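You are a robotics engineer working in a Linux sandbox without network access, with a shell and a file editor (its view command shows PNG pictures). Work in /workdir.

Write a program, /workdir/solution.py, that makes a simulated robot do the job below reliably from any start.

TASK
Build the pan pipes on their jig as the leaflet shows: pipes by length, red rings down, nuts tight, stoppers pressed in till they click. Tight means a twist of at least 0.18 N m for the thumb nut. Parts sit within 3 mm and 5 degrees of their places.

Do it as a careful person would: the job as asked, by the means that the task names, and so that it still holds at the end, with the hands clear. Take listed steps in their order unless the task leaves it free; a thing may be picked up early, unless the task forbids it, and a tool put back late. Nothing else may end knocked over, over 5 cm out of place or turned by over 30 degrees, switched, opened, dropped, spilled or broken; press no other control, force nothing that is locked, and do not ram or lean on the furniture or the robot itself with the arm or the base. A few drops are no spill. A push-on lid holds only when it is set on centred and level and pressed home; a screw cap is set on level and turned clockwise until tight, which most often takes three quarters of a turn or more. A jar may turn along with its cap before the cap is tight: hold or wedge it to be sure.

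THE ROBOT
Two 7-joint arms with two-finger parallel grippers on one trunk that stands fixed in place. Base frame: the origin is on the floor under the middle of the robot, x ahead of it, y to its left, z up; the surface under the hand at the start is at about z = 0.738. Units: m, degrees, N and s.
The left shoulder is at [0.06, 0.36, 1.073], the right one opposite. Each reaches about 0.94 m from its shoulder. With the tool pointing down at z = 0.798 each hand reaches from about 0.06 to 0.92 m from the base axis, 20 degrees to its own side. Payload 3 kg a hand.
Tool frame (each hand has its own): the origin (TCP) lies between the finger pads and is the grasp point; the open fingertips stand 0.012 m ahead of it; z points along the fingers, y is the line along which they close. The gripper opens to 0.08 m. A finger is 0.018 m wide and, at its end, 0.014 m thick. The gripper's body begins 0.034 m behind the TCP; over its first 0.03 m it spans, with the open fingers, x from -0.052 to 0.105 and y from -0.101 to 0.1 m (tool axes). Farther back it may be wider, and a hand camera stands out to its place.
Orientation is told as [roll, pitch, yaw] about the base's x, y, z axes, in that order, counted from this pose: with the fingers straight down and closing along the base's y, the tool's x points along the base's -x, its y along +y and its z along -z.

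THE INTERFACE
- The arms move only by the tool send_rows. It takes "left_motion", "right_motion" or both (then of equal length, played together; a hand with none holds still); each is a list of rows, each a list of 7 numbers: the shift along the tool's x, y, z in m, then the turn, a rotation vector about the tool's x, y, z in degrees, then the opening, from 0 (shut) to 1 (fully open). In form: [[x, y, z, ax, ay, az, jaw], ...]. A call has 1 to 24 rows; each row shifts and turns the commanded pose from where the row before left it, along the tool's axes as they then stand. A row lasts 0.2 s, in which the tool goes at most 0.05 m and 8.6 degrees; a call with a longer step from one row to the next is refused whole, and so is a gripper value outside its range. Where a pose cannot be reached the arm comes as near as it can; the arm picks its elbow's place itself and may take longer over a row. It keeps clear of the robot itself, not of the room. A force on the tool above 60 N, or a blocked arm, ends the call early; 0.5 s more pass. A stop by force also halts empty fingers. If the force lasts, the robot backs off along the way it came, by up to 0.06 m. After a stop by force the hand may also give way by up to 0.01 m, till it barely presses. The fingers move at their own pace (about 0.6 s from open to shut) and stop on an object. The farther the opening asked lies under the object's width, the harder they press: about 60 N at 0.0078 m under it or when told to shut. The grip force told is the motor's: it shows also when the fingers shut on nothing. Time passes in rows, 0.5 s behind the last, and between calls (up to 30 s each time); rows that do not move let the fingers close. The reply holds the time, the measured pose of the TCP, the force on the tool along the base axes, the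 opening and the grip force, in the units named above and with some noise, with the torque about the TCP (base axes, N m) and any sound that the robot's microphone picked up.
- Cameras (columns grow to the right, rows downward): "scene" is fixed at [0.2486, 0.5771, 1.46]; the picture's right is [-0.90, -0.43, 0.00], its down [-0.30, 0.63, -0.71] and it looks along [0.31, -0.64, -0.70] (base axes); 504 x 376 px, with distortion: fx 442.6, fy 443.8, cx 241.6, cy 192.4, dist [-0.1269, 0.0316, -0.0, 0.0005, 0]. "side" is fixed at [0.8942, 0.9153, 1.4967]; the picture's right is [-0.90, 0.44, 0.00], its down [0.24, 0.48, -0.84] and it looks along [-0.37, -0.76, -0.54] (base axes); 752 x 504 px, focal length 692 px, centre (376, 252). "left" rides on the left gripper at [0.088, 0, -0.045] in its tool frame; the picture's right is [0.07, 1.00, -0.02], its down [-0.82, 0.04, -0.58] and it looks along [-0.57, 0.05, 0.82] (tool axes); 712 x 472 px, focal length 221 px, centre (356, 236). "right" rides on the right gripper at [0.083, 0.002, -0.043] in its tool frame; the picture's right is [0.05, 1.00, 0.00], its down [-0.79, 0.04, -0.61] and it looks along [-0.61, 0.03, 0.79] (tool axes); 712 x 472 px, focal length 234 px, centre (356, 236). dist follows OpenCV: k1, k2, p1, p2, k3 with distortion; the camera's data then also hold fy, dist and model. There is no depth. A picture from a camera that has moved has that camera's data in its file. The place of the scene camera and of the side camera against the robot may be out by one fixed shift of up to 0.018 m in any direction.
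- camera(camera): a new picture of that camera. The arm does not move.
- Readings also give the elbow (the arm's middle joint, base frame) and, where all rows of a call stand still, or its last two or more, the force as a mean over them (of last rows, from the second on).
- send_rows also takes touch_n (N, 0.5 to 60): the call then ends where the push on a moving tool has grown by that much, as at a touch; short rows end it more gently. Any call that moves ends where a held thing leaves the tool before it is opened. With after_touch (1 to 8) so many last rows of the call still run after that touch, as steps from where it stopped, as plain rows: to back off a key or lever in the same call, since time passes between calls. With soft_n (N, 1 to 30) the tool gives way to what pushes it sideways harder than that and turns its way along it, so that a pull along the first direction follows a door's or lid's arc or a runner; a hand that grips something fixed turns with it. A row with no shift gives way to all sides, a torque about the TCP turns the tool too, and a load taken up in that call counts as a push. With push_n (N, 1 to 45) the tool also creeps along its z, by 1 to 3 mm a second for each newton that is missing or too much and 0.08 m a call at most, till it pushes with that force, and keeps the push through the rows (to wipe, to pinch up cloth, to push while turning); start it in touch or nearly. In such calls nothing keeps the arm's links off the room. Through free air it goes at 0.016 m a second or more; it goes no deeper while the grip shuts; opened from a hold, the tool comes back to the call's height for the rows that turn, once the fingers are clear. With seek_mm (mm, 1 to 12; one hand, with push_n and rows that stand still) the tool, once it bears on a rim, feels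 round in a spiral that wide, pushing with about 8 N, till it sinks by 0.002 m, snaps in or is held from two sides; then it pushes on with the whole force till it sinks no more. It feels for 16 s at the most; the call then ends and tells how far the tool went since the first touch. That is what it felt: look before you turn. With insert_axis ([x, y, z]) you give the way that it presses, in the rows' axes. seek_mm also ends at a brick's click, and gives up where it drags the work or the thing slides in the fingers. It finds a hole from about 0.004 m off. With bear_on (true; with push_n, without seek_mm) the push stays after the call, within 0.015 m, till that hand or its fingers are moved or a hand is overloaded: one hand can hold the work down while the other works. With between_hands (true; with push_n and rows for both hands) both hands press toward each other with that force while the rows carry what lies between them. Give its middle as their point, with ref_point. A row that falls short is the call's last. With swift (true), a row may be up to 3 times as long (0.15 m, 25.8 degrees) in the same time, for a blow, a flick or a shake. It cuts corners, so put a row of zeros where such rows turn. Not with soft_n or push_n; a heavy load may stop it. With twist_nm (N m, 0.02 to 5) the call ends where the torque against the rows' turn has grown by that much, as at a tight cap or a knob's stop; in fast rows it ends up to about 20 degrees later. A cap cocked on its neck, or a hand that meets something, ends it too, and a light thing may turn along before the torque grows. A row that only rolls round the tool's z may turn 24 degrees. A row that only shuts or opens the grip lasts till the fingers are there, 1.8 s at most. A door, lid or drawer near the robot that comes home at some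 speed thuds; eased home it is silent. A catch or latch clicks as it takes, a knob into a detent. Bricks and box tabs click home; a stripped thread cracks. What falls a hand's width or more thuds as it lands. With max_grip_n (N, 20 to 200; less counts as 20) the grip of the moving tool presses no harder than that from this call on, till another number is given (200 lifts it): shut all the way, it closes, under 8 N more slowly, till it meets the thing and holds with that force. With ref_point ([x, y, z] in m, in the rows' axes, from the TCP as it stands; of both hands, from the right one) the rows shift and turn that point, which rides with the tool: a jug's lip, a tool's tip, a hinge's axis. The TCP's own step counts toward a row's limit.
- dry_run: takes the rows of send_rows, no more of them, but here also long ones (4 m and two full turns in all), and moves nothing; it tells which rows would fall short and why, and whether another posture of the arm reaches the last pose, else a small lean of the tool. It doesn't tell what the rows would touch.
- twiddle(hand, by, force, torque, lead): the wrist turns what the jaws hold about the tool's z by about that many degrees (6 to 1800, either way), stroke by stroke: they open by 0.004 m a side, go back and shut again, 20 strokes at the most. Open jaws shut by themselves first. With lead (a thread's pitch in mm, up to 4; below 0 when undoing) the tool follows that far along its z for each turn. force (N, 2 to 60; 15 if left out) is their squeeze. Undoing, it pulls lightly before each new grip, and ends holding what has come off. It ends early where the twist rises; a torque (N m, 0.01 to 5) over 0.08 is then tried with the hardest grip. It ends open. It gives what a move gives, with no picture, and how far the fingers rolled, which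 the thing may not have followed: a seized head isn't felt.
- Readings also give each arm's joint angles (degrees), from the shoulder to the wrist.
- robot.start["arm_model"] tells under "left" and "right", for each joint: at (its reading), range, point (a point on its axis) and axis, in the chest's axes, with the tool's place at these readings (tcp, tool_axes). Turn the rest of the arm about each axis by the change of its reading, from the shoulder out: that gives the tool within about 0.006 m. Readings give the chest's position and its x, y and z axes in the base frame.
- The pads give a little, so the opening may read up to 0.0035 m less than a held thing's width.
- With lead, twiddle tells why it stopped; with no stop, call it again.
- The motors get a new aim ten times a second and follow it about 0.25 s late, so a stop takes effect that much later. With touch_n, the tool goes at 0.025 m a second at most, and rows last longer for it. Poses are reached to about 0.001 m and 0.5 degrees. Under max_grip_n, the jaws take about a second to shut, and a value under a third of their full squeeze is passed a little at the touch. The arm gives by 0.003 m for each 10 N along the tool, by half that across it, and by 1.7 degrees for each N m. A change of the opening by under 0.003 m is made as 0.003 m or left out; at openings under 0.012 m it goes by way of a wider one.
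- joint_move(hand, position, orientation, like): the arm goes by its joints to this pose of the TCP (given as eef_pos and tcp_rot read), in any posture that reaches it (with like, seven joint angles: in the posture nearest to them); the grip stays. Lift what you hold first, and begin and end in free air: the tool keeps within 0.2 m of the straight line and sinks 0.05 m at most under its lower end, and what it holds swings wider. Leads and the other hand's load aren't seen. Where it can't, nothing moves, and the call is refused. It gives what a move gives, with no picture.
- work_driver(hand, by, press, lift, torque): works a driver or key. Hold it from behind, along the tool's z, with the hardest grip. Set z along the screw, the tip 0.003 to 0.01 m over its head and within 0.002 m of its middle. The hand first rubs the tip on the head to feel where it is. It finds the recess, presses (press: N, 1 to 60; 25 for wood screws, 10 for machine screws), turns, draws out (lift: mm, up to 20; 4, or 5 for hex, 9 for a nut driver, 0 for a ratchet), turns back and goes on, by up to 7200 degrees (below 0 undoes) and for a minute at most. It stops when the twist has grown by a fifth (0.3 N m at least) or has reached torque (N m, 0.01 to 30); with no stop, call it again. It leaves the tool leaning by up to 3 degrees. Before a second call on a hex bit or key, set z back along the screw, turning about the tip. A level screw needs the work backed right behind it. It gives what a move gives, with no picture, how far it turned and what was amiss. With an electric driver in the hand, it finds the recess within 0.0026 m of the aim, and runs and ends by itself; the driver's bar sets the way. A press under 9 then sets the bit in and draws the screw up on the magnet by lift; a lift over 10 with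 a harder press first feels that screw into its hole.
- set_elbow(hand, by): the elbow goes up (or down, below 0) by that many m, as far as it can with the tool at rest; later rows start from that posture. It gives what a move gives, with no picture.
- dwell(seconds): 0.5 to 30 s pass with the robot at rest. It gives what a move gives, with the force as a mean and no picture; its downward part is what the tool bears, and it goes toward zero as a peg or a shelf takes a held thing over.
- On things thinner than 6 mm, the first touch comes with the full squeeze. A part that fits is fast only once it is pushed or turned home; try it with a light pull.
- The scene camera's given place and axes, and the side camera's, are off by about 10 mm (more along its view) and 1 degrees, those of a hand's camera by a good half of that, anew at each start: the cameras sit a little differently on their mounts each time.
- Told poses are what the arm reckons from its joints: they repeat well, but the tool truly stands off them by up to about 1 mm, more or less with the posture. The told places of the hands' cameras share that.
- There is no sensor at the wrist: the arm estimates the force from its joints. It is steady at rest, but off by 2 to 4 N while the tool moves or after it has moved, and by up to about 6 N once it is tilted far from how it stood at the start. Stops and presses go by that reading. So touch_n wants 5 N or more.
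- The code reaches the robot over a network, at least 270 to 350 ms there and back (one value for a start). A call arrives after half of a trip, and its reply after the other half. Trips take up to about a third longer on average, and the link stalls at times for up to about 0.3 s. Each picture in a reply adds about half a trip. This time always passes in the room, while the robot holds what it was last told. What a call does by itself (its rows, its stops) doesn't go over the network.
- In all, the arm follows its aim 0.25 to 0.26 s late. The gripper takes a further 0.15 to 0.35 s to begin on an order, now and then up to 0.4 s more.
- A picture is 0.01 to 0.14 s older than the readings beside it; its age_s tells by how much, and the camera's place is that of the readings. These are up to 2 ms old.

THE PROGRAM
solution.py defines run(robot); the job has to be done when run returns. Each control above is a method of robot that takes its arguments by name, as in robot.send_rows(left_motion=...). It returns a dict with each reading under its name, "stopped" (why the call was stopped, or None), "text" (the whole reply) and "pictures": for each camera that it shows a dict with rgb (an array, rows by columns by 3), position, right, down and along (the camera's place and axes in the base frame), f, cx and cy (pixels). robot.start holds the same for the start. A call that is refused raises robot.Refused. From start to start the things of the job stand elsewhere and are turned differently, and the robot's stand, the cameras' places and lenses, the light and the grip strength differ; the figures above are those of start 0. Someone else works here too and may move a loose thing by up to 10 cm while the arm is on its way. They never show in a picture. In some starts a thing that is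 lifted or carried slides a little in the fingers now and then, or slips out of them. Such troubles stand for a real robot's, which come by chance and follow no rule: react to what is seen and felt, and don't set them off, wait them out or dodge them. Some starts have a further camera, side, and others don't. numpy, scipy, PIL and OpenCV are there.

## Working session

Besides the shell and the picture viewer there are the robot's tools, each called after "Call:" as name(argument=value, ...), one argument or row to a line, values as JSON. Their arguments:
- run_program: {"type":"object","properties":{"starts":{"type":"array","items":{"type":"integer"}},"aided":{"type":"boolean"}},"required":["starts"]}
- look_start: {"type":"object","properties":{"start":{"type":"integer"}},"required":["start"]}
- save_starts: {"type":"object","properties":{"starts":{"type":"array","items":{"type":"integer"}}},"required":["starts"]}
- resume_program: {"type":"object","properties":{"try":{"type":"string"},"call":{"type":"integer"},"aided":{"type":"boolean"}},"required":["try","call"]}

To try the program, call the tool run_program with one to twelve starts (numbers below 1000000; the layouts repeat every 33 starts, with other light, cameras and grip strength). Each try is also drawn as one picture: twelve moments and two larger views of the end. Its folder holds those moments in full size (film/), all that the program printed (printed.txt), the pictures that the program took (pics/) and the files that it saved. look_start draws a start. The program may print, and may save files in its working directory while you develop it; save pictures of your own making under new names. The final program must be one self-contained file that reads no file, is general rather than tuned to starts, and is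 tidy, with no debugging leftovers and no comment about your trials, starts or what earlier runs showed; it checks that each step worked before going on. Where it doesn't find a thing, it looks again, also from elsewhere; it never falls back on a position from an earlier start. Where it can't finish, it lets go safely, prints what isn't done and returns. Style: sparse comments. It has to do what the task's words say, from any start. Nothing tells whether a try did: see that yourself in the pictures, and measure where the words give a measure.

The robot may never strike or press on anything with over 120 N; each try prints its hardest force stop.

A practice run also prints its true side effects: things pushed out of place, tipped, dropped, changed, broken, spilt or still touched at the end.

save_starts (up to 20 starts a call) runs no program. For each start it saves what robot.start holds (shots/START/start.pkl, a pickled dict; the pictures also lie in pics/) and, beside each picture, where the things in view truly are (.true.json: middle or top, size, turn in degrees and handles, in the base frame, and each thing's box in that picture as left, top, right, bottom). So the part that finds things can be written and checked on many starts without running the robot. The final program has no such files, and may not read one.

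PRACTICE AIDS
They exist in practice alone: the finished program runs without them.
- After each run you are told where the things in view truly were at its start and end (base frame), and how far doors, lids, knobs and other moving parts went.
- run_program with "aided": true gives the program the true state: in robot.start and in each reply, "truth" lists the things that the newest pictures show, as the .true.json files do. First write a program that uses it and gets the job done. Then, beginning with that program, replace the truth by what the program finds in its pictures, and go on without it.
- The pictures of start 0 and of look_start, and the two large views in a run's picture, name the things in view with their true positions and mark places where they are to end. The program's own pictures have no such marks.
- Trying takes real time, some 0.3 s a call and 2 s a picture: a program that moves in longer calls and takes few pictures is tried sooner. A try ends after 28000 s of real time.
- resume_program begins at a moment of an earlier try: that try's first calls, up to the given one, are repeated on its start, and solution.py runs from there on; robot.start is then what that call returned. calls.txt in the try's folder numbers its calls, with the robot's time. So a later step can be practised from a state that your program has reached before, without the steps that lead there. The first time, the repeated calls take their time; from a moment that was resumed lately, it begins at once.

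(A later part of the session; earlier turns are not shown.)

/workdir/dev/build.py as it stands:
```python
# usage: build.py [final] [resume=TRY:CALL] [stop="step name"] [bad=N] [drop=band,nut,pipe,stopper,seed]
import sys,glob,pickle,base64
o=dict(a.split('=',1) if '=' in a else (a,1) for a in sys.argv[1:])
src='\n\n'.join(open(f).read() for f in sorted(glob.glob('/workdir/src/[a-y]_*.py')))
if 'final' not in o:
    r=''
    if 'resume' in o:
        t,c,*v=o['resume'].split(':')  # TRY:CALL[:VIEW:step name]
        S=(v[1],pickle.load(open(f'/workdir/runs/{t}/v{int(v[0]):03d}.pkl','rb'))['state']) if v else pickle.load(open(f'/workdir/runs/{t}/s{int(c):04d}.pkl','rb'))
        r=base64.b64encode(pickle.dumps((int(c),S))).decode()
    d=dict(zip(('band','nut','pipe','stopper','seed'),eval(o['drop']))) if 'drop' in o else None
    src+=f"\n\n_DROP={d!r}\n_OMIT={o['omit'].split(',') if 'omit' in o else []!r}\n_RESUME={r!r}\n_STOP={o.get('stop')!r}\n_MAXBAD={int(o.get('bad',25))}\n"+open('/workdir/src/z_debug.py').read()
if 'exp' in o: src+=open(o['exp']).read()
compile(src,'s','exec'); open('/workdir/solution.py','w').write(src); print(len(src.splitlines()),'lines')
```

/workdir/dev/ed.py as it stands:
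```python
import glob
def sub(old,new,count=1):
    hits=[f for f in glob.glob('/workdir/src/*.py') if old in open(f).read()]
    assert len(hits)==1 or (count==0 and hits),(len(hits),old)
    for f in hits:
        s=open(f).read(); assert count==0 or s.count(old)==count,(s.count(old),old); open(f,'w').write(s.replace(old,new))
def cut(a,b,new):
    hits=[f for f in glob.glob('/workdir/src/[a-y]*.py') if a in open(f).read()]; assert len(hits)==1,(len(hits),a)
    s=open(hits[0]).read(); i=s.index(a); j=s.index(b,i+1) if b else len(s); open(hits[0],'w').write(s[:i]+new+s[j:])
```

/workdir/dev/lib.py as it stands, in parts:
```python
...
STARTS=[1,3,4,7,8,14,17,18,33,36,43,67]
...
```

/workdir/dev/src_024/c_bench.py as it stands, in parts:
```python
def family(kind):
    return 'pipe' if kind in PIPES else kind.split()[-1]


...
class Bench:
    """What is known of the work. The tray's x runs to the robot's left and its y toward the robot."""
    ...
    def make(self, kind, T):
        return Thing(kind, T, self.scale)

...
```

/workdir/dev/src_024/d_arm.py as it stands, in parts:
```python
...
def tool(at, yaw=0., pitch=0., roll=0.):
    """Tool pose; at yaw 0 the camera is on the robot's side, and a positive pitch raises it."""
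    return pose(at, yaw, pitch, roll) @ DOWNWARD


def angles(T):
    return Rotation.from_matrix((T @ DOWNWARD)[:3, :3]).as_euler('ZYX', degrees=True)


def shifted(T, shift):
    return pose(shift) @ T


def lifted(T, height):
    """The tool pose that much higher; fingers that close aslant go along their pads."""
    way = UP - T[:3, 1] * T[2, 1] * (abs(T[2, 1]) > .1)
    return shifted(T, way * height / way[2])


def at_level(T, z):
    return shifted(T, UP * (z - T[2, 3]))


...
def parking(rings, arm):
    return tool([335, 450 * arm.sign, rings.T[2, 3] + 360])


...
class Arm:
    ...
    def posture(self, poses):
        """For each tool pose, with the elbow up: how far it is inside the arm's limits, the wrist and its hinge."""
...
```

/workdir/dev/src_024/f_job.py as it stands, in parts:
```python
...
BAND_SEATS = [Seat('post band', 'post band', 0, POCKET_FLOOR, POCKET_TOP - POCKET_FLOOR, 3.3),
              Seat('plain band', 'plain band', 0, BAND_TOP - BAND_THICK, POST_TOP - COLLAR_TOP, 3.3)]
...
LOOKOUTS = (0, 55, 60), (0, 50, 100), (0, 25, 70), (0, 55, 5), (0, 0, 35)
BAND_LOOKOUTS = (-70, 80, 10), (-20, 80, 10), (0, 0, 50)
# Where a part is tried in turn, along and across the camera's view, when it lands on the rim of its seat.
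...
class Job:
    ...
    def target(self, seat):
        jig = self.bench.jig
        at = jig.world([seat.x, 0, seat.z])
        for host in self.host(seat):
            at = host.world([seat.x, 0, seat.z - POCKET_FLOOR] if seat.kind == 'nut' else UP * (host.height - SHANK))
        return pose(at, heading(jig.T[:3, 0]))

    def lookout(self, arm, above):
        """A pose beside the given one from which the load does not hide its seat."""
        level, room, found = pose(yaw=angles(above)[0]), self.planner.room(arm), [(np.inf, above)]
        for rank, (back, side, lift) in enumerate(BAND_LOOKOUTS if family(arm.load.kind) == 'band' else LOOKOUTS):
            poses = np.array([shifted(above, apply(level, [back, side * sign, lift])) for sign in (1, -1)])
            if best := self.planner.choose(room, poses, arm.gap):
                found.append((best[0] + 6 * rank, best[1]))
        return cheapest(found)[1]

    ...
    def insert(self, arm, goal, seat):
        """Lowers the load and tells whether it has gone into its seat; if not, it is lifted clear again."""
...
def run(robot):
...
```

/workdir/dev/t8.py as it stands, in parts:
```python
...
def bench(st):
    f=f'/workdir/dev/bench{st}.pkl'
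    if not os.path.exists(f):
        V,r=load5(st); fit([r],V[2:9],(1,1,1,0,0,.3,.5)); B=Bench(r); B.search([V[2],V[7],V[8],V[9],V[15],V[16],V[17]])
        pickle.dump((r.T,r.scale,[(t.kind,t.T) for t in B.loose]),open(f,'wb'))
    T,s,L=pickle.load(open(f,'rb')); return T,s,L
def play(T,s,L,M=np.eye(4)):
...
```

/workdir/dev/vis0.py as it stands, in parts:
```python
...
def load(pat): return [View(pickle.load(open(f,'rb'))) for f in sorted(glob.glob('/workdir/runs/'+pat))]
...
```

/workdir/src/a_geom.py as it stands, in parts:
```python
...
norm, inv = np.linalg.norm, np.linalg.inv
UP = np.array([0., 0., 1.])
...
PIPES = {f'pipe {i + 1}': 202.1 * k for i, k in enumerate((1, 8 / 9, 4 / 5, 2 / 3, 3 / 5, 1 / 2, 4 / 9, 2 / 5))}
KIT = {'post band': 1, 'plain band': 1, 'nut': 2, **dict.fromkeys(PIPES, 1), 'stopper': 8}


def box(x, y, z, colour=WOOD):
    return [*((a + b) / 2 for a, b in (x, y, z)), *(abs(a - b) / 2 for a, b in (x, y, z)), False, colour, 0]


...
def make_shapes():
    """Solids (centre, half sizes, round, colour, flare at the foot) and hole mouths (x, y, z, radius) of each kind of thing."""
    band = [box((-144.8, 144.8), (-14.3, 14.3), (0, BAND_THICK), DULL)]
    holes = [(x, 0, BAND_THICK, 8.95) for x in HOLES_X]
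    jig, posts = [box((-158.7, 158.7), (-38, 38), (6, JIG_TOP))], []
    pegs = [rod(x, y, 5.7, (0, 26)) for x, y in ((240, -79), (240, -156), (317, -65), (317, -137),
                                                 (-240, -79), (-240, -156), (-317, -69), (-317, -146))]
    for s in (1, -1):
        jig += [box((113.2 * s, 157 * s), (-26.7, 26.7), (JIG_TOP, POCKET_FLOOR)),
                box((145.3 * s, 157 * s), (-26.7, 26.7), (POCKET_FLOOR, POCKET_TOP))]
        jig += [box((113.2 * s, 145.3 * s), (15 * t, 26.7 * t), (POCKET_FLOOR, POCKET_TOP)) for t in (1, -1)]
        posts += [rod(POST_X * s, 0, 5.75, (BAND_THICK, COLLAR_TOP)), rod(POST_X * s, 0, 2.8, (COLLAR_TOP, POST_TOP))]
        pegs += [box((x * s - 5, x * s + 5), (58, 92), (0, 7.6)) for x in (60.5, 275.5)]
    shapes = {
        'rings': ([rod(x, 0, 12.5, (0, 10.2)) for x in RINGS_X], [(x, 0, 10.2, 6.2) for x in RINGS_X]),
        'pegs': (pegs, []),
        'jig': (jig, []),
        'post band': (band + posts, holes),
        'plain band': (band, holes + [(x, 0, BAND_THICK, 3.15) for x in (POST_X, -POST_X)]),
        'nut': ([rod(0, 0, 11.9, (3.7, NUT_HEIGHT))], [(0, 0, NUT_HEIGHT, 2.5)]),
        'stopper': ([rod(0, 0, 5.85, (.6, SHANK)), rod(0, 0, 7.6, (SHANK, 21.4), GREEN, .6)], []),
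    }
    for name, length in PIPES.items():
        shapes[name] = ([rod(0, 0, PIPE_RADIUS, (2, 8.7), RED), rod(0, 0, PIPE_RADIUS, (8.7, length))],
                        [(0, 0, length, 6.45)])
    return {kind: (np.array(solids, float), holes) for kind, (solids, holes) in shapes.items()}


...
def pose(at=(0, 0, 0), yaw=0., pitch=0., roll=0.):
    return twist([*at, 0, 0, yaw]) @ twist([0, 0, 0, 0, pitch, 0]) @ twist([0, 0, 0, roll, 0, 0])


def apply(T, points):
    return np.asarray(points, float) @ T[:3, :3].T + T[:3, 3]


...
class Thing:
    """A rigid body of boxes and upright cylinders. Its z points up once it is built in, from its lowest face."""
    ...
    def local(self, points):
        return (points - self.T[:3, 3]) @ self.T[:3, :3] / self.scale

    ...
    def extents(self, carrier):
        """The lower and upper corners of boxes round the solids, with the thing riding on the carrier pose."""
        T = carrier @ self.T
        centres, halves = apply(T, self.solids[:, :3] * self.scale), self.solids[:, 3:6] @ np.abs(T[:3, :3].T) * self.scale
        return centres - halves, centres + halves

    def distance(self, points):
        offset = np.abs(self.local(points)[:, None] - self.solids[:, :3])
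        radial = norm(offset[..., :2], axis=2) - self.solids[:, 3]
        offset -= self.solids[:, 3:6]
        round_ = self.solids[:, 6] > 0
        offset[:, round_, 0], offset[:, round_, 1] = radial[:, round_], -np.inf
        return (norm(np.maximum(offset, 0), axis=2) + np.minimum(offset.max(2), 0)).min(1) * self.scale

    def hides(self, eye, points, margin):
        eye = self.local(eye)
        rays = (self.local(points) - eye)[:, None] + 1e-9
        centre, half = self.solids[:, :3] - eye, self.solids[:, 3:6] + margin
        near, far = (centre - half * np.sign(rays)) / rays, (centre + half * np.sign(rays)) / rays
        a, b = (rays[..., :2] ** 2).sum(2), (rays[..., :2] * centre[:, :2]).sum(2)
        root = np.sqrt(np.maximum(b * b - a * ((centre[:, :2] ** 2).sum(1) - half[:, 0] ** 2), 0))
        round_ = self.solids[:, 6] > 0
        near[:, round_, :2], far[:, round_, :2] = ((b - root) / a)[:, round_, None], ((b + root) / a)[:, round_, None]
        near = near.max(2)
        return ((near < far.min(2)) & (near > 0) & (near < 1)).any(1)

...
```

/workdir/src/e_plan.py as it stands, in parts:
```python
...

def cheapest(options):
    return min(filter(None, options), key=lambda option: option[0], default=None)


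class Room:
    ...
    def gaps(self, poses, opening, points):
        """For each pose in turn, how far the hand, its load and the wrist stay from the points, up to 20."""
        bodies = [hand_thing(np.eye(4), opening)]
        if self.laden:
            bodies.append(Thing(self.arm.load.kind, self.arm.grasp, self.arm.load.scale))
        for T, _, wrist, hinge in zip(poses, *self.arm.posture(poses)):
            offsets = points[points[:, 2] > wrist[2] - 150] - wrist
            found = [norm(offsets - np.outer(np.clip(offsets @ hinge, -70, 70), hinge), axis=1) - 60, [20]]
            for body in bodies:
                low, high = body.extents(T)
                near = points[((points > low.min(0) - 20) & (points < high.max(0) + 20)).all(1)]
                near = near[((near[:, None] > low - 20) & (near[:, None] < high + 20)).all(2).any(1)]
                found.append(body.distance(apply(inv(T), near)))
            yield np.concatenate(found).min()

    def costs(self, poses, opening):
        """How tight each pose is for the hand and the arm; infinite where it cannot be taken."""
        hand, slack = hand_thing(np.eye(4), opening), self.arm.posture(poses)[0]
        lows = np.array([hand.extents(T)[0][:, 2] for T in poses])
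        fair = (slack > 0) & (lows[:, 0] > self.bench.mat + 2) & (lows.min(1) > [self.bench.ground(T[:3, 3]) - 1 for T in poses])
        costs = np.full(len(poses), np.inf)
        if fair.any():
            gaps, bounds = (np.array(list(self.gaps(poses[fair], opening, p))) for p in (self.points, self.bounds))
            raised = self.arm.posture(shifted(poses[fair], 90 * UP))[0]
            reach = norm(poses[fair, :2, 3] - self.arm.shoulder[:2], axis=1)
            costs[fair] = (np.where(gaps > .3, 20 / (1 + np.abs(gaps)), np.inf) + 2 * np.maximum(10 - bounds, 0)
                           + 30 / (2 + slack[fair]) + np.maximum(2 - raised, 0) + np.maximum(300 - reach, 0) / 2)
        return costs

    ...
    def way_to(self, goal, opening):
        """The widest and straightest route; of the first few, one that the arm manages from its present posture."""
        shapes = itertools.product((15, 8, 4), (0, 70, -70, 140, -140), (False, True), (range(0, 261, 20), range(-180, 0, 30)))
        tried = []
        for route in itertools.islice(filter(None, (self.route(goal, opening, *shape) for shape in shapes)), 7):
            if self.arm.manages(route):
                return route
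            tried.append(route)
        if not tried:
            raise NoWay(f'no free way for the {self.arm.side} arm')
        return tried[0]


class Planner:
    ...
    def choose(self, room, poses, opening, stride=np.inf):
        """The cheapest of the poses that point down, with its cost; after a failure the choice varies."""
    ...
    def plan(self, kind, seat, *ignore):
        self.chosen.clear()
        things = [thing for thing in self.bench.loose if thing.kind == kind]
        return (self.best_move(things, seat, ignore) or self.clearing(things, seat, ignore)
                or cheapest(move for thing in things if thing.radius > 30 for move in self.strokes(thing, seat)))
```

View /workdir/dev/m.png

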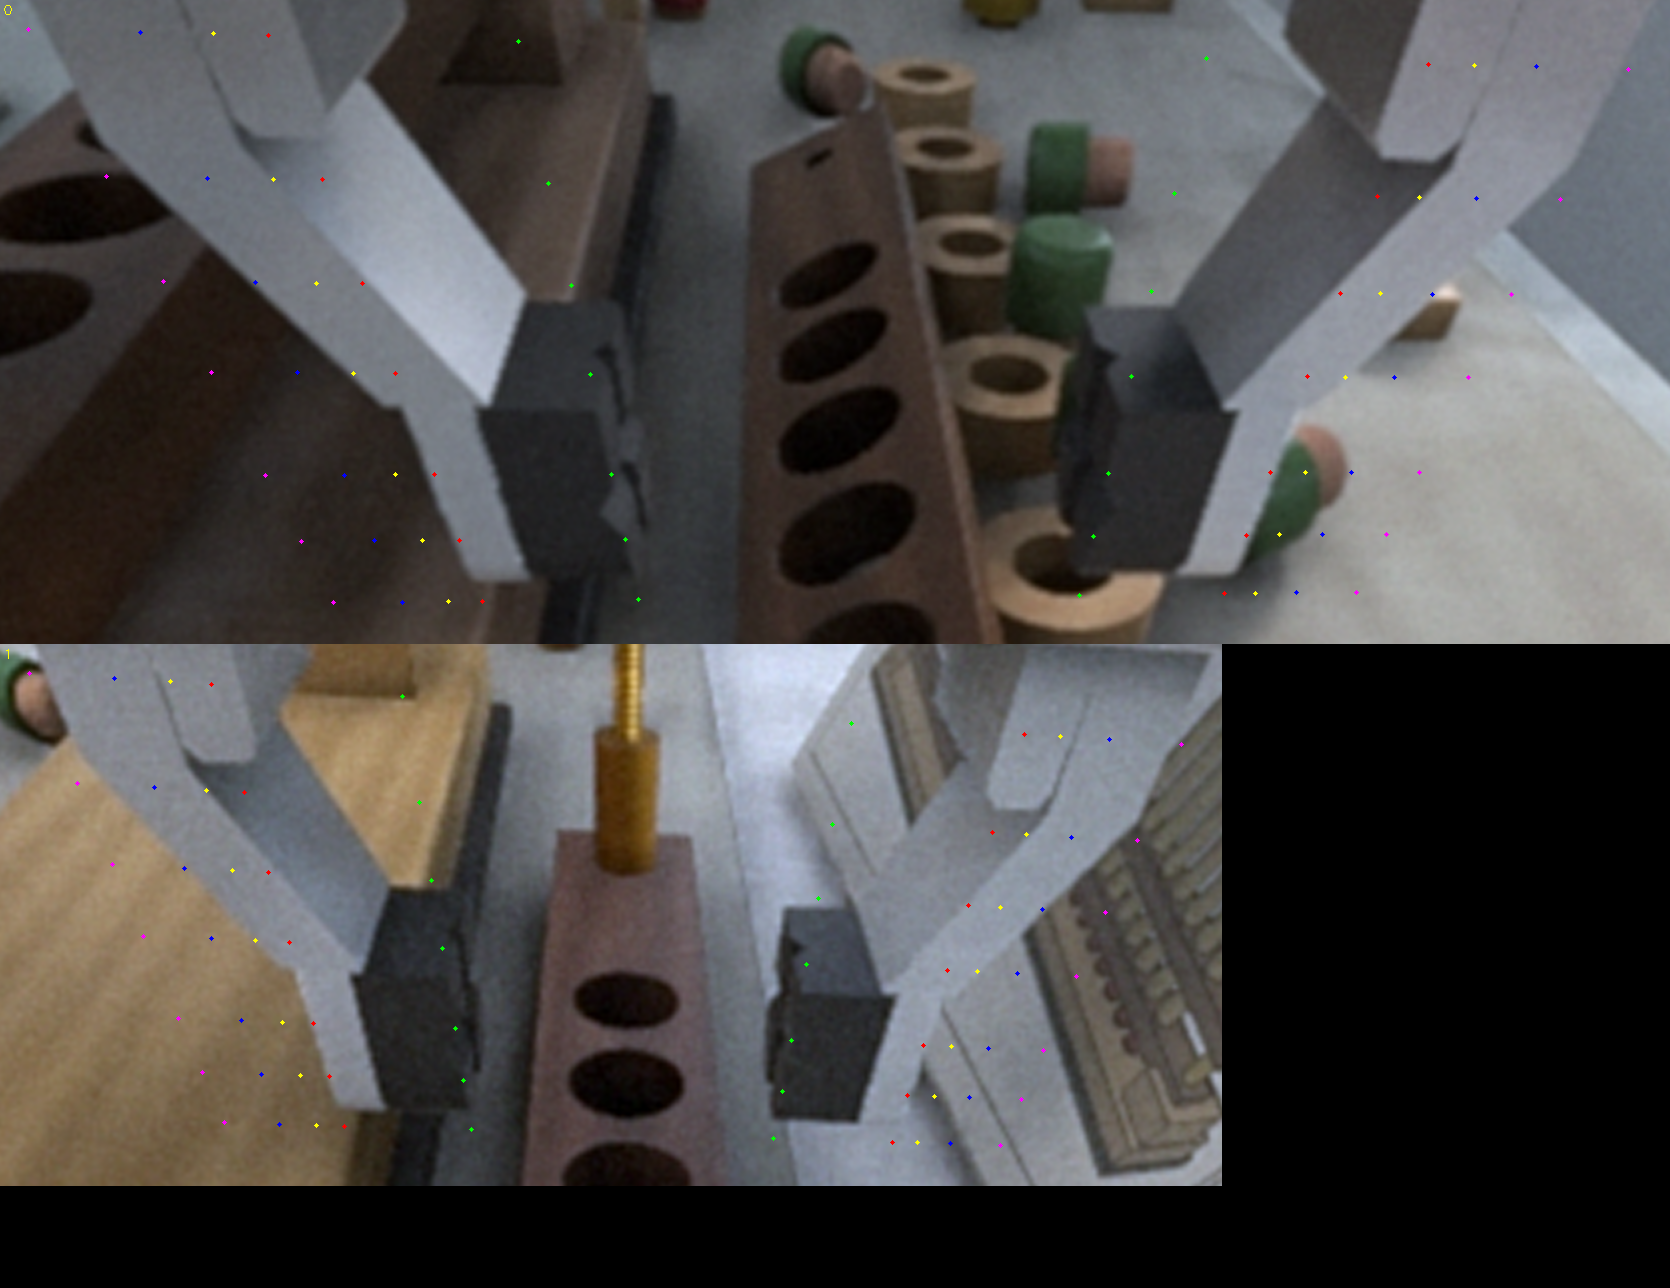

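```bash
cd /workdir/dev; export OMP_NUM_THREADS=1; python3 - <<'E'
from ed import *
sub("""    for s in (1, -1):
        for half, inner, outer, z in ((9, 0, 14.5, (-8, 12.3)), (10, 4, 21, (-20, -8)), (11, 9, 27, (-34, -20))):
            solids.append(box((-half, half), (s * (gap / 2 + inner), s * (gap / 2 + outer)), z))
""","""    for s, (half, inner, outer, z) in itertools.product((1, -1), FINGER):
        solids.append(box((-half, half), (s * (gap / 2 + inner), s * (gap / 2 + outer)), z))
""")
sub("""**dict.fromkeys(PIPES, 1), 'stopper': 8}
""","""**dict.fromkeys(PIPES, 1), 'stopper': 8}
# A finger in steps from its tip: half its width, its inner and outer face, and the span along the tool.
FINGER = (9, 0, 14.7, (6, 12.3)), (9, 0, 17, (0, 6)), (9, 0, 20, (-8, 0)), (10, 4, 24, (-19, -8)), (11, 9, 27, (-34, -19))
""")
sub("BAND_LOOKOUTS = (-70, 80, 10), (-20, 80, 10), (0, 0, 50)","BAND_LOOKOUTS = (-70, 80, 0), (-20, 80, 0), (-20, 80, 50)")
sub("""        \"\"\"A pose beside the given one from which the load does not hide its seat.\"\"\"
        level, room, found = pose(yaw=angles(above)[0]), self.planner.room(arm), [(np.inf, above)]
        for rank, (back, side, lift) in enumerate(BAND_LOOKOUTS if family(arm.load.kind) == 'band' else LOOKOUTS):
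""","""        \"\"\"A pose beside the given one from which the load does not hide its seat; a band stays low over the stoppers.\"\"\"
        level, room, found, offsets = pose(yaw=angles(above)[0]), self.planner.room(arm), [(np.inf, above)], LOOKOUTS
        if family(arm.load.kind) == 'band':
            above, offsets = at_level(above, self.bench.mat + 54), BAND_LOOKOUTS
        for rank, (back, side, lift) in enumerate(offsets):
""")
sub("""        shapes = itertools.product((15, 8, 4), (0, 70, -70, 140, -140), (False, True), (range(0, 261, 20), range(-180, 0, 30)))
""","""        shapes = list(itertools.product((15, 8, 4), (0, 70, -70, 140, -140), (False, True), (range(0, 261, 20), range(-180, 0, 30))))
        if self.laden and family(self.arm.load.kind) == 'band':
            shapes = list(itertools.product([6], (0, 40, -40), [False], [(0, 12)])) + shapes
""")
E
cat > t52.py <<'E'
# band routes: heights
from t48 import *
for st in STARTS:
    T,s,L=t8.bench(st); b=Bench(Thing('rings',T,s)); b.loose=[b.make(*x) for x in L]; J=Job(t8.R); J.bench=b; P=J.planner=Planner(b,J.arms); o=[]
    for a in J.arms: a.aim=parking(b.rings,a)
    for S in BAND_SEATS:
        m=P.plan(S.kind,J.target(S)); a=m.arm; b.loose.remove(m.thing); a.load,a.grasp=m.thing,inv(m.hold); a.aim=lifted(m.thing.T@m.hold,26); a.reply=dict(a.reply); a.reply[a.side+'_finger_gap']=.028
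        ab=shifted(m.goal,UP*(S.lead+9)); lo=J.lookout(a,ab); r=P.room(a).way_to(lo,28); a.aim=lo; r2=P.room(a).way_to(ab,28)
        o.append((a.side[0],b.rings.local(lo[:3,3]).round().tolist(),round(max(x[2,3] for x in r)-b.mat),round(max(x[2,3] for x in r2)-b.mat))); a.load=None; m.thing.T=J.target(S); b.built.append(m.thing)
    print(st,o)
E
python3 t52.py; (timeout 500 python3 t8.py 1 3 4 7 > /tmp/a.txt 2>&1 &  timeout 500 python3 t8.py 8 14 17 18 > /tmp/b.txt 2>&1; wait); cat /tmp/a.txt /tmp/b.txt
```

```text
1 [('l', [70.0, -22.0, 54.0], 54, 58), ('l', [70.0, -22.0, 54.0], 54, 110)]
3 [('r', [-54.0, -181.0, 53.0], 66, 62), ('r', [-69.0, -181.0, 53.0], 154, 108)]
4 [('l', [69.0, -24.0, 53.0], 54, 59), ('l', [69.0, -24.0, 53.0], 54, 108)]
7 [('r', [-70.0, -182.0, 54.0], 66, 62), ('r', [-70.0, -182.0, 54.0], 174, 107)]
8 [('r', [-67.0, -179.0, 52.0], 66, 63), ('r', [-67.0, -179.0, 52.0], 154, 110)]
14 [('r', [-77.0, -20.0, 55.0], 54, 58), ('r', [-72.0, -20.0, 55.0], 54, 105)]
17 [('r', [-72.0, -20.0, 55.0], 54, 58), ('r', [-57.0, -20.0, 55.0], 54, 105)]
18 [('l', [71.0, -21.0, 55.0], 54, 58), ('l', [71.0, -21.0, 55.0], 54, 109)]
33 [('r', [-82.0, -184.0, 55.0], 66, 61), ('r', [-72.0, -184.0, 55.0], 194, 105)]
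36 [('r', [-55.0, -182.0, 54.0], 54, 56), ('r', [-70.0, -182.0, 54.0], 154, 107)]
43 [('r', [-69.0, -181.0, 53.0], 66, 62), ('r', [-25.0, -181.0, 53.0], 134, 108)]
67 [('l', [70.0, -23.0, 54.0], 54, 58), ('l', [70.0, -23.0, 54.0], 54, 110)]
1 [626.  11.] rests 10 [(6, 'R95/-35 c24'), (18, 'L-145/0 c32>R95/-43 c12 30s'), (19, 'R-25/0 c63>R95/-48 c12 23s')]
3 [511. -90.] rests 6 [(16, 'R128/0 c26>R83/-43 c12 34s'), (17, 'R128/0 c27>R98/-43 c13 30s'), (18, 'R83/0 c53>R83/-43 c12 40s')]
8 [ 500. -123.] rests 5 [(17, 'R56/3 c24>R100/-43 c12 35s'), (18, 'R56/7 c30>R85/-43 c11 27s'), (19, 'R40/0 c27>R85/-43 c11 15s')]
14 [591. -26.] rests 7 [(2, 'pipe 8:R85/0 c4>R70/-20 c33>R165/0 c6 18s'), (19, 'L-140/0 c34>R85/-43 c12 16s')]
17 [509.  22.] rests 9 [(2, 'L1/-20 c35>L15/0 c8 7s')]
```

```bash
cd /workdir/dev; export OMP_NUM_THREADS=1; python3 - <<'E'
from ed import *
sub("""        level, room, found, offsets = pose(yaw=angles(above)[0]), self.planner.room(arm), [(np.inf, above)], LOOKOUTS
        if family(arm.load.kind) == 'band':
            above, offsets = at_level(above, self.bench.mat + 54), BAND_LOOKOUTS
""","""        level, room, found = pose(yaw=angles(above)[0]), self.planner.room(arm), [(np.inf, above)]
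        offsets, stride = LOOKOUTS, np.inf
        if family(arm.load.kind) == 'band':
            above, offsets, stride = at_level(above, self.bench.mat + 54), BAND_LOOKOUTS, 5
""")
sub("self.planner.choose(room, poses, arm.gap):","self.planner.choose(room, poses, arm.gap, stride):")
E
python3 t52.py; cat > /tmp/p.py <<'E'
import sys; sys.path.insert(0,'/workdir/dev')
import t8,cProfile,pstats
cProfile.run('print(t8.play(*t8.bench(7)))','/tmp/prof'); pstats.Stats('/tmp/prof').sort_stats('tottime').print_stats(10)
E
timeout 550 python3 /tmp/p.py | cut -c1-600 | grep -v "^$"
```

```text
1 [('l', [70.0, -22.0, 54.0], 54, 58), ('l', [20.0, -22.0, 54.0], 54, 110)]
3 [('r', [-5.0, -24.0, 53.0], 54, 62), ('r', [-69.0, -24.0, 53.0], 54, 108)]
4 [('l', [69.0, -24.0, 53.0], 54, 59), ('l', [20.0, -24.0, 53.0], 54, 108)]
7 [('r', [-20.0, -23.0, 54.0], 54, 62), ('r', [-70.0, -23.0, 54.0], 54, 107)]
8 [('r', [-19.0, -26.0, 52.0], 54, 63), ('r', [-67.0, -26.0, 52.0], 54, 110)]
14 [('r', [-26.0, -20.0, 55.0], 54, 58), ('r', [-72.0, -20.0, 55.0], 54, 105)]
17 [('r', [-21.0, -20.0, 55.0], 54, 58), ('r', [-57.0, -20.0, 55.0], 54, 105)]
18 [('l', [71.0, -21.0, 55.0], 54, 58), ('l', [20.0, -21.0, 55.0], 54, 109)]
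33 [('r', [-31.0, -21.0, 55.0], 54, 61), ('r', [-72.0, -21.0, 55.0], 54, 105)]
36 [('r', [-5.0, -23.0, 54.0], 54, 56), ('r', [-70.0, -23.0, 54.0], 54, 107)]
43 [('r', [-20.0, -24.0, 53.0], 54, 62), ('r', [-25.0, -24.0, 53.0], 54, 108)]
67 [('l', [70.0, -23.0, 54.0], 54, 58), ('l', [20.0, -23.0, 54.0], 54, 110)]
['R90/0 c10', 'R90/0 c7', 'pipe 7:L-0/0 c5>L-55/0 c10 16s', 'pipe 8:R75/-18 c11>R-175/0 c9 10s', 'L-45/0 c3', 'R90/0 c9', 'R90/-18 c24 5s', 'R90/-18 c13', 'L-45/0 c3>R90/-18 c12 11s', 'R90/-18 c9', 'R90/0 c8', 'R90/-18 c14', 'L-45/0 c8', 'R90/0 c10', 'R90/0 c15', 'R-15/0 c14>R90/-43 c12 42s', 'R135/-12 c18>R90/-43 c13 40s', 'R60/0 c16>R105/-43 c13 29s', 'L-105/0 c17>R90/-43 c13 22s', 'L63/33 c27>R90/-43 c12 19s']
Tue Jan  5 20:05:37 2027    /tmp/prof
         62611843 function calls (62604417 primitive calls) in 205.253 seconds
   Ordered by: internal time
   List reduced from 278 to 10 due to restriction <10>
   ncalls  tottime  percall  cumtime  percall filename:lineno(function)
  3753820   76.314    0.000   76.314    0.000 {method 'reduce' of 'numpy.ufunc' objects}
   127116   35.620    0.000  163.914    0.001 <string>:1067(gaps)
   100854   16.297    0.000   71.855    0.001 <string>:150(distance)
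    66287   11.682    0.000   35.038    0.001 <string>:842(posture)
     1044    6.405    0.006  198.964    0.191 <string>:1175(carry)
  1126971    2.495    0.000    7.407    0.000 <string>:88(unit)
   325170    1.810    0.000    1.888    0.000 <string>:79(apply)
```

```bash
cd /workdir/dev; export OMP_NUM_THREADS=1; python3 - <<'E'
from ed import *
sub("BAND_LOOKOUTS, 5","BAND_LOOKOUTS, 12")
cut("    def distance(self, points):","    def hides(",'''    def distance(self, points):
        x, y, z = np.abs(self.local(points).T.copy()[:, None] - self.solids.T[:3, :, None])
        half_x, half_y, half_z, round_ = self.solids.T[3:7, :, None]
        offset = np.array([np.sqrt(x * x + round_ * y * y) - half_x, np.where(round_, -np.inf, y - half_y), z - half_z])
        return (norm(np.maximum(offset, 0), axis=0) + np.minimum(offset.max(0), 0)).min(0) * self.scale

''')
cut("        for T, _, wrist, hinge in zip(poses, *self.arm.posture(poses)):","    def costs(",'''        columns = points.T.copy()
        for T, _, wrist, hinge in zip(poses, *self.arm.posture(poses)):
            offsets = within(columns, [wrist], [wrist], 150).T - wrist
            found = [norm(offsets - np.outer(np.clip(offsets @ hinge, -70, 70), hinge), axis=1) - 60, [20]]
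            for body in bodies:
                low, high = body.extents(T)
                near = within(within(columns, [low.min(0)], [high.max(0)], 20), low, high, 20)
                found.append(body.distance(apply(inv(T), near.T)))
            yield np.concatenate(found).min()

''')
sub('''def cheapest(options):''','''def within(columns, lows, highs, margin):
    """The points, given and returned as columns, that lie in or near one of the boxes."""
    inside = (columns > np.array(lows)[..., None] - margin) & (columns < np.array(highs)[..., None] + margin)
    return columns.compress(inside.all(1).any(0), 1)


def cheapest(options):''')
E
python3 t52.py | head -5;timeout 550 python3 /tmp/p.py | cut -c1-600 | grep -v "^$" | cut -c1-500 | sed 's|/nix.*/||'
```

```text
1 [('l', [70.0, -22.0, 54.0], 54, 58), ('l', [70.0, -22.0, 54.0], 54, 110)]
3 [('r', [-54.0, -24.0, 53.0], 54, 62), ('r', [-69.0, -24.0, 53.0], 54, 108)]
4 [('l', [69.0, -24.0, 53.0], 54, 59), ('l', [69.0, -24.0, 53.0], 54, 108)]
7 [('r', [-70.0, -23.0, 54.0], 54, 62), ('r', [-70.0, -23.0, 54.0], 54, 107)]
8 [('r', [-67.0, -26.0, 52.0], 54, 63), ('r', [-67.0, -26.0, 52.0], 54, 110)]
['R90/0 c10', 'R90/0 c7', 'pipe 7:L-0/0 c5>L-55/0 c10 6s', 'pipe 8:R75/-18 c11>R-175/0 c9 4s', 'L-45/0 c3', 'R90/0 c9', 'R90/-18 c24', 'R90/-18 c13', 'L-45/0 c3>R90/-18 c12 5s', 'R90/-18 c9', 'R90/0 c8', 'R90/-18 c14', 'L-45/0 c8', 'R90/0 c10', 'R90/0 c15', 'R-15/0 c14>R90/-43 c12 20s', 'R135/-12 c18>R90/-43 c13 18s', 'R60/0 c16>R105/-43 c13 13s', 'L-105/0 c17>R90/-43 c13 11s', 'L63/33 c27>R90/-43 c12 9s']
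Tue Jan  5 20:07:46 2027    /tmp/prof
         64204418 function calls (64196992 primitive calls) in 95.549 seconds
   Ordered by: internal time
   List reduced from 281 to 10 due to restriction <10>
   ncalls  tottime  percall  cumtime  percall filename:lineno(function)
   100854   12.291    0.000   19.939    0.000 <string>:150(distance)
    66287   11.450    0.000   33.600    0.001 <string>:840(posture)
  1878776    8.354    0.000   12.674    0.000 _linalg.py:2623(norm)
  3947236    6.647    0.000    6.647    0.000 {method 'reduce' of 'numpy.ufunc' objects}
     1044    6.324    0.006   90.164    0.086 <string>:1179(carry)
   296100    4.980    0.000    7.681    0.000 <string>:1046(within)
   127116    3.482    0.000   55.712    0.000 <string>:1071(gaps)
   198953    2.697    0.000    8.086    0.000 numeric.py:1556(cross)
  1126971    2.530    0.000    7.338    0.000 <string>:88(unit)
  1201134    1.867    0.000    2.950    0.000 numeric.py:1420(normalize_axis_tuple)
```

```bash
cd /workdir/dev; python3 build.py drop=0.6,1,0,0.5,8 bad=40
```

```text
1903 lines
```

Call:
run_program(
  starts=[5,16,18,11,13,19],
)

```text
start 5: the program ran to its end; ended at 531 s after 242 calls; force stops 0; side effects: pp upper is still touched; picture: runs/026_start5/film.png
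truly, at the start (base frame, m): post band middle [0.498, 0.189, 0.79], turned -94.0 degrees; plain band middle [0.457, -0.139, 0.765], turned 68.0 degrees; cane pipe middle [0.736, 0.262, 0.855], turned -70.0 degrees; cane pipe middle [0.695, 0.332, 0.844], turned -112.0 degrees; cane pipe middle [0.698, -0.231, 0.835], turned 171.0 degrees; cane pipe middle [0.675, -0.319, 0.822], turned -99.0 degrees; cane pipe middle [0.655, 0.28, 0.815], turned 149.0 degrees; cane pipe middle [0.591, -0.312, 0.805], turned -129.0 degrees; cane pipe middle [0.599, -0.235, 0.8], turned 2.0 degrees; cane pipe middle [0.631, 0.335, 0.795], turned -19.0 degrees; thumb nut middle [0.588, 0.295, 0.761], turned 62.0 degrees; thumb nut middle [0.545, -0.285, 0.761], turned -174.0 degrees; pipe stopper middle [0.547, 0.197, 0.763], turned -152.0 degrees; pipe stopper middle [0.554, 0.164, 0.763], turned -156.0 degrees; pipe stopper middle [0.531, 0.059, 0.763], turned -134.0 degrees; pipe stopper middle [0.568, 0.06, 0.766], turned -74.0 degrees
truly, at the end (base frame, m): post band middle [0.665, 0.009, 0.818], turned -94.0 degrees; plain band middle [0.576, -0.056, 0.803], turned 85.0 degrees; cane pipe middle [0.736, 0.262, 0.855], turned -70.0 degrees; cane pipe middle [0.695, 0.332, 0.844], turned -112.0 degrees; cane pipe middle [0.698, -0.231, 0.835], turned 171.0 degrees; cane pipe middle [0.675, -0.319, 0.822], turned -99.0 degrees; cane pipe middle [0.655, 0.279, 0.815], turned 149.0 degrees; cane pipe middle [0.591, -0.313, 0.805], turned -129.0 degrees; cane pipe middle [0.599, -0.235, 0.8], turned 2.0 degrees; cane pipe middle [0.631, 0.335, 0.795], turned -19.0 degrees; thumb nut middle [0.588, 0.294, 0.761], turned 62.0 degrees; thumb nut middle [0.545, -0.286, 0.761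], turned -174.0 degrees; pipe stopper middle [0.547, 0.197, 0.764], turned -152.0 degrees; pipe stopper middle [0.554, 0.164, 0.764], turned -157.0 degrees; pipe stopper middle [0.53, 0.059, 0.764], turned -134.0 degrees; pipe stopper middle [0.568, 0.06, 0.766], turned -74.0 degrees
fit the plain band: the plain band slipped out of the fingers
fit the plain band: the jig is not where it was
fit the plain band: the jig is not where it was
QUIT

start 16: the program ran to its end; ended at 919 s after 372 calls; force stops 0; side effects: pp upper is still touched; picture: runs/026_start16/film.png
truly, at the start (base frame, m): post band middle [0.547, 0.013, 0.776], turned -98.0 degrees; plain band middle [0.501, -0.321, 0.754], turned 82.0 degrees; cane pipe middle [0.76, 0.116, 0.842], turned 62.0 degrees; cane pipe middle [0.725, -0.444, 0.831], turned -65.0 degrees; cane pipe middle [0.64, -0.474, 0.822], turned 79.0 degrees; cane pipe middle [0.684, -0.499, 0.808], turned -51.0 degrees; cane pipe middle [0.765, 0.056, 0.801], turned -47.0 degrees; cane pipe middle [0.686, 0.065, 0.791], turned -15.0 degrees; cane pipe middle [0.688, 0.134, 0.786], turned -160.0 degrees; cane pipe middle [0.657, -0.407, 0.781], turned -49.0 degrees; thumb nut middle [0.649, 0.096, 0.747], turned 47.0 degrees; thumb nut middle [0.547, -0.377, 0.747], turned -116.0 degrees; pipe stopper middle [0.633, -0.015, 0.749], turned 76.0 degrees; pipe stopper middle [0.617, -0.07, 0.749], turned 57.0 degrees; pipe stopper middle [0.635, -0.113, 0.749], turned 117.0 degrees; pipe stopper middle [0.583, -0.127, 0.749], turned 135.0 degrees
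truly, at the end (base frame, m): post band middle [0.695, -0.178, 0.804], turned -98.0 degrees; plain band middle [0.613, -0.237, 0.786], turned 81.0 degrees; cane pipe middle [0.76, 0.116, 0.842], turned 62.0 degrees; cane pipe middle [0.725, -0.444, 0.831], turned -65.0 degrees; cane pipe middle [0.64, -0.474, 0.822], turned 79.0 degrees; cane pipe middle [0.684, -0.499, 0.808], turned -51.0 degrees; cane pipe middle [0.765, 0.056, 0.801], turned -47.0 degrees; cane pipe middle [0.686, 0.065, 0.791], turned -15.0 degrees; cane pipe middle [0.688, 0.134, 0.786], turned -160.0 degrees; cane pipe middle [0.657, -0.407, 0.781], turned -49.0 degrees; thumb nut middle [0.649, 0.096, 0.747], turned 47.0 degrees; thumb nut middle [0.546, -0.377, 0.747], turned -116.0 degrees; pipe stopper middle [0.633, -0.015, 0.749], turned 76.0 degrees; pipe stopper middle [0.617, -0.07, 0.749], turned 57.0 degrees; pipe stopper middle [0.635, -0.113, 0.749], turned 117.0 degrees; pipe stopper middle [0.583, -0.127, 0.749], turned 134.0 degrees
fit the plain band: the plain band slipped out of the fingers
fit the plain band: row 1 steps farther than a row can; nothing moved
fit the plain band: the fingers were stopped on the way to the plain band
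QUIT

start 18: the program ran to its end; ended at 2655 s after 1236 calls; force stops 0; side effects: pp nut0 was dropped, not set down; picture: runs/026_start18/film.png
truly, at the start (base frame, m): post band middle [0.498, 0.273, 0.787], turned -81.0 degrees; plain band middle [0.514, -0.051, 0.762], turned 83.0 degrees; cane pipe middle [0.657, 0.455, 0.851], turned 10.0 degrees; cane pipe middle [0.735, -0.181, 0.84], turned 41.0 degrees; cane pipe middle [0.749, -0.115, 0.831], turned -141.0 degrees; cane pipe middle [0.687, 0.381, 0.818], turned 118.0 degrees; cane pipe middle [0.603, 0.37, 0.812], turned 23.0 degrees; cane pipe middle [0.692, -0.158, 0.802], turned 89.0 degrees; cane pipe middle [0.59, 0.427, 0.796], turned -106.0 degrees; cane pipe middle [0.67, -0.114, 0.792], turned 28.0 degrees; thumb nut middle [0.531, 0.37, 0.758], turned -17.0 degrees; thumb nut middle [0.588, -0.173, 0.758], turned 74.0 degrees; pipe stopper middle [0.542, 0.307, 0.76], turned 153.0 degrees; pipe stopper middle [0.429, 0.241, 0.75], turned 51.0 degrees; pipe stopper middle [0.617, 0.184, 0.76], turned -44.0 degrees; pipe stopper middle [0.437, 0.169, 0.75], turned -148.0 degrees
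truly, at the end (base frame, m): post band middle [0.683, 0.135, 0.812], turned -83.0 degrees; plain band middle [0.683, 0.136, 0.822], turned 97.0 degrees; cane pipe middle [0.675, 0.214, 0.872], turned 20.0 degrees; cane pipe middle [0.677, 0.192, 0.861], turned 121.0 degrees; cane pipe middle [0.679, 0.169, 0.852], turned -119.0 degrees; cane pipe middle [0.681, 0.147, 0.839], turned -151.0 degrees; cane pipe middle [0.684, 0.124, 0.832], turned 140.0 degrees; cane pipe middle [0.686, 0.101, 0.823], turned 80.0 degrees; cane pipe middle [0.689, 0.079, 0.817], turned -27.0 degrees; cane pipe middle [0.692, 0.056, 0.813], turned 133.0 degrees; thumb nut middle [0.574, 0.267, 0.758], turned -97.0 degrees; thumb nut middle [0.697, 0.007, 0.834], turned -44.0 degrees; pipe stopper middle [0.677, 0.215, 0.973], turned 137.0 degrees; pipe stopper middle [0.679, 0.169, 0.934], turned 142.0 degrees; pipe stopper middle [0.692, 0.056, 0.854], turned -124.0 degrees; pipe stopper middle [0.678, 0.192, 0.951], turned 164.0 degrees
fit the post band: the post band slipped out of the fingers
fit the plain band: the plain band slipped out of the fingers
fit the left nut: the nut slipped out of the fingers
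fit the stopper of pipe 1: the stopper slipped out of the fingers
fit the stopper of pipe 2: the stopper slipped out of the fingers
fit the stopper of pipe 5: the right arm was stopped: stopped in row 3 (right hand): the arm was blocked (forearm on something outside); the commanded pose is now the measured one
fit the stopper of pipe 5: the stopper slipped out of the fingers
fit the stopper of pipe 5: the grip missed the stopper
fit the stopper of pipe 8: the stopper slipped out of the fingers
The pan pipes are built.

start 11: the program ran to its end; ended at 965 s after 488 calls; force stops 0; side effects: none; picture: runs/026_start11/film.png
truly, at the start (base frame, m): post band middle [0.489, 0.079, 0.786], turned 82.0 degrees; plain band middle [0.505, -0.265, 0.765], turned 105.0 degrees; cane pipe middle [0.735, -0.288, 0.855], turned 159.0 degrees; cane pipe middle [0.71, 0.195, 0.844], turned 117.0 degrees; cane pipe middle [0.742, -0.388, 0.835], turned -21.0 degrees; cane pipe middle [0.647, 0.251, 0.821], turned -179.0 degrees; cane pipe middle [0.594, 0.261, 0.814], turned 105.0 degrees; cane pipe middle [0.61, 0.167, 0.804], turned -148.0 degrees; cane pipe middle [0.666, -0.394, 0.799], turned -79.0 degrees; cane pipe middle [0.662, -0.313, 0.794], turned 79.0 degrees; thumb nut middle [0.559, 0.215, 0.76], turned 40.0 degrees; thumb nut middle [0.575, -0.373, 0.76], turned 145.0 degrees; pipe stopper middle [0.59, 0.075, 0.762], turned 31.0 degrees; pipe stopper middle [0.559, 0.046, 0.765], turned 102.0 degrees; pipe stopper middle [0.522, -0.021, 0.762], turned -86.0 degrees; pipe stopper middle [0.6, -0.061, 0.762], turned 123.0 degrees
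truly, at the end (base frame, m): post band middle [0.671, -0.058, 0.821], turned 95.0 degrees; plain band middle [0.671, -0.058, 0.832], turned -85.0 degrees; cane pipe middle [0.649, 0.217, 0.855], turned -164.0 degrees; cane pipe middle [0.71, 0.195, 0.844], turned 117.0 degrees; cane pipe middle [0.742, -0.388, 0.835], turned -21.0 degrees; cane pipe middle [0.647, 0.251, 0.821], turned -179.0 degrees; cane pipe middle [0.594, 0.261, 0.814], turned 105.0 degrees; cane pipe middle [0.61, 0.167, 0.804], turned -148.0 degrees; cane pipe middle [0.666, -0.394, 0.799], turned -79.0 degrees; cane pipe middle [0.662, -0.313, 0.794], turned 79.0 degrees; thumb nut middle [0.661, 0.072, 0.849], turned -151.0 degrees; thumb nut middle [0.682, -0.188, 0.844], turned 96.0 degrees; pipe stopper middle [0.59, 0.075, 0.762], turned 31.0 degrees; pipe stopper middle [0.559, 0.046, 0.765], turned 102.0 degrees; pipe stopper middle [0.522, -0.021, 0.762], turned -86.0 degrees; pipe stopper middle [0.584, -0.065, 0.762], turned -70.0 degrees
fit the plain band: the plain band slipped out of the fingers
fit the left nut: the nut slipped out of the fingers
fit the left nut: the nut does not go in
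fit the left nut: something is in the way under the nut
fit the left nut: something is in the way under the nut
fit the left nut: something is in the way under the nut
fit the left nut: something is in the way under the nut
fit the left nut: something is in the way under the nut
fit the left nut: something is in the way under the nut
fit the left nut: something is in the way under the nut
Not done: fit the left nut; fit the pipe 1; fit the pipe 2; fit the pipe 3; fit the pipe 4; fit the pipe 5; fit the pipe 6; fit the pipe 7; fit the pipe 8; fit the stopper of pipe 1; fit the stopper of pipe 2; fit the stopper of pipe 3; fit the stopper of pipe 4; fit the stopper of pipe 5; fit the stopper of pipe 6; fit the stopper of pipe 7; fit the stopper of pipe 8

start 13: the program ran to its end; ended at 2597 s after 1353 calls; force stops 1, the hardest at 60 N; side effects: pp stop2 on the floor; pp nut0 was dropped, not set down; picture: runs/026_start13/film.png
truly, at the start (base frame, m): post band middle [0.557, -0.025, 0.783], turned 80.0 degrees; plain band middle [0.489, -0.357, 0.757], turned 74.0 degrees; cane pipe middle [0.741, -0.482, 0.851], turned 89.0 degrees; cane pipe middle [0.796, 0.088, 0.839], turned -83.0 degrees; cane pipe middle [0.71, 0.064, 0.83], turned 29.0 degrees; cane pipe middle [0.723, -0.527, 0.816], turned -16.0 degrees; cane pipe middle [0.796, 0.05, 0.809], turned 33.0 degrees; cane pipe middle [0.724, 0.143, 0.798], turned 91.0 degrees; cane pipe middle [0.647, -0.517, 0.793], turned 118.0 degrees; cane pipe middle [0.657, -0.452, 0.788], turned 12.0 degrees; thumb nut middle [0.624, 0.116, 0.753], turned -170.0 degrees; thumb nut middle [0.603, -0.44, 0.753], turned 39.0 degrees; pipe stopper middle [0.639, 0.008, 0.755], turned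 3.0 degrees; pipe stopper middle [0.589, -0.074, 0.755], turned 160.0 degrees; pipe stopper middle [0.511, -0.086, 0.755], turned 169.0 degrees; pipe stopper middle [0.613, -0.169, 0.758], turned 36.0 degrees
truly, at the end (base frame, m): post band middle [0.715, -0.207, 0.809], turned -98.0 degrees; plain band middle [0.715, -0.208, 0.82], turned 82.0 degrees; cane pipe middle [0.726, -0.125, 0.873], turned 95.0 degrees; cane pipe middle [0.822, 0.025, 0.755], turned 28.0 degrees; cane pipe middle [0.72, -0.172, 0.852], turned 40.0 degrees; cane pipe middle [0.716, -0.196, 0.838], turned 46.0 degrees; cane pipe middle [0.714, -0.219, 0.831], turned -59.0 degrees; cane pipe middle [0.711, -0.243, 0.82], turned 122.0 degrees; cane pipe middle [0.707, -0.267, 0.815], turned 125.0 degrees; cane pipe middle [0.704, -0.291, 0.81], turned 17.0 degrees; thumb nut middle [0.661, -0.043, 0.753], turned 106.0 degrees; thumb nut middle [0.698, -0.342, 0.832], turned 81.0 degrees; pipe stopper middle [0.704, -0.291, 0.853], turned -109.0 degrees; pipe stopper middle [0.597, -0.785, 0.009], turned -44.0 degrees; pipe stopper middle [0.711, -0.243, 0.874], turned -105.0 degrees; pipe stopper middle [0.726, -0.125, 0.979], turned 98.0 degrees
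fit the post band: the post band slipped out of the fingers
fit the plain band: the plain band slipped out of the fingers
fit the plain band: the plain band is not held as planned
fit the right nut: the nut slipped out of the fingers
fit the left nut: the nut could not be taken
fit the left nut: the nut could not be taken
fit the pipe 2: the pipe 2 slipped out of the fingers
fit the pipe 2: the pipe 2 slipped out of the fingers
fit the stopper of pipe 4: the stopper slipped out of the fingers
fit the stopper of pipe 7: the stopper slipped out of the fingers
The pan pipes are built.

start 19: the program ran to its end; ended at 2279 s after 1147 calls; force stops 0; side effects: none; picture: runs/026_start19/film.png
truly, at the start (base frame, m): post band middle [0.509, 0.021, 0.787], turned -99.0 degrees; plain band middle [0.454, -0.283, 0.765], turned 80.0 degrees; cane pipe middle [0.566, -0.491, 0.852], turned -136.0 degrees; cane pipe middle [0.654, 0.151, 0.841], turned -2.0 degrees; cane pipe middle [0.685, 0.066, 0.832], turned 50.0 degrees; cane pipe middle [0.589, -0.415, 0.819], turned -132.0 degrees; cane pipe middle [0.738, 0.117, 0.812], turned -75.0 degrees; cane pipe middle [0.748, 0.075, 0.802], turned -45.0 degrees; cane pipe middle [0.652, -0.425, 0.796], turned -136.0 degrees; cane pipe middle [0.653, -0.467, 0.792], turned -13.0 degrees; thumb nut middle [0.628, 0.059, 0.758], turned -36.0 degrees; thumb nut middle [0.537, -0.37, 0.758], turned -65.0 degrees; pipe stopper middle [0.57, -0.005, 0.763], turned -100.0 degrees; pipe stopper middle [0.617, -0.016, 0.76], turned 0.0 degrees; pipe stopper middle [0.579, -0.11, 0.76], turned -81.0 degrees; pipe stopper middle [0.52, -0.151, 0.76], turned -44.0 degrees
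truly, at the end (base frame, m): post band middle [0.653, -0.167, 0.812], turned -99.0 degrees; plain band middle [0.653, -0.166, 0.822], turned 81.0 degrees; cane pipe middle [0.666, -0.088, 0.873], turned -129.0 degrees; cane pipe middle [0.662, -0.11, 0.862], turned 5.0 degrees; cane pipe middle [0.659, -0.133, 0.853], turned 77.0 degrees; cane pipe middle [0.655, -0.155, 0.839], turned -126.0 degrees; cane pipe middle [0.652, -0.178, 0.833], turned -54.0 degrees; cane pipe middle [0.648, -0.2, 0.823], turned 44.0 degrees; cane pipe middle [0.644, -0.222, 0.817], turned -149.0 degrees; cane pipe middle [0.641, -0.245, 0.813], turned -37.0 degrees; thumb nut middle [0.673, -0.039, 0.834], turned -116.0 degrees; thumb nut middle [0.632, -0.294, 0.834], turned 114.0 degrees; pipe stopper middle [0.662, -0.11, 0.952], turned -17.0 degrees; pipe stopper middle [-0.009, -0.165, 0.054], turned 77.0 degrees; pipe stopper middle [0.644, -0.222, 0.863], turned -127.0 degrees; pipe stopper middle [0.655, -0.155, 0.908], turned -109.0 degrees
fit the stopper of pipe 1: the stopper slipped out of the fingers
fit the stopper of pipe 3: the stopper slipped out of the fingers
fit the stopper of pipe 6: the stopper slipped out of the fingers
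fit the stopper of pipe 7: the fingers were stopped on the way to the stopper
fit the stopper of pipe 7: the stopper slipped out of the fingers
fit the stopper of pipe 8: no stopper is within reach
The pan pipes are built.
```

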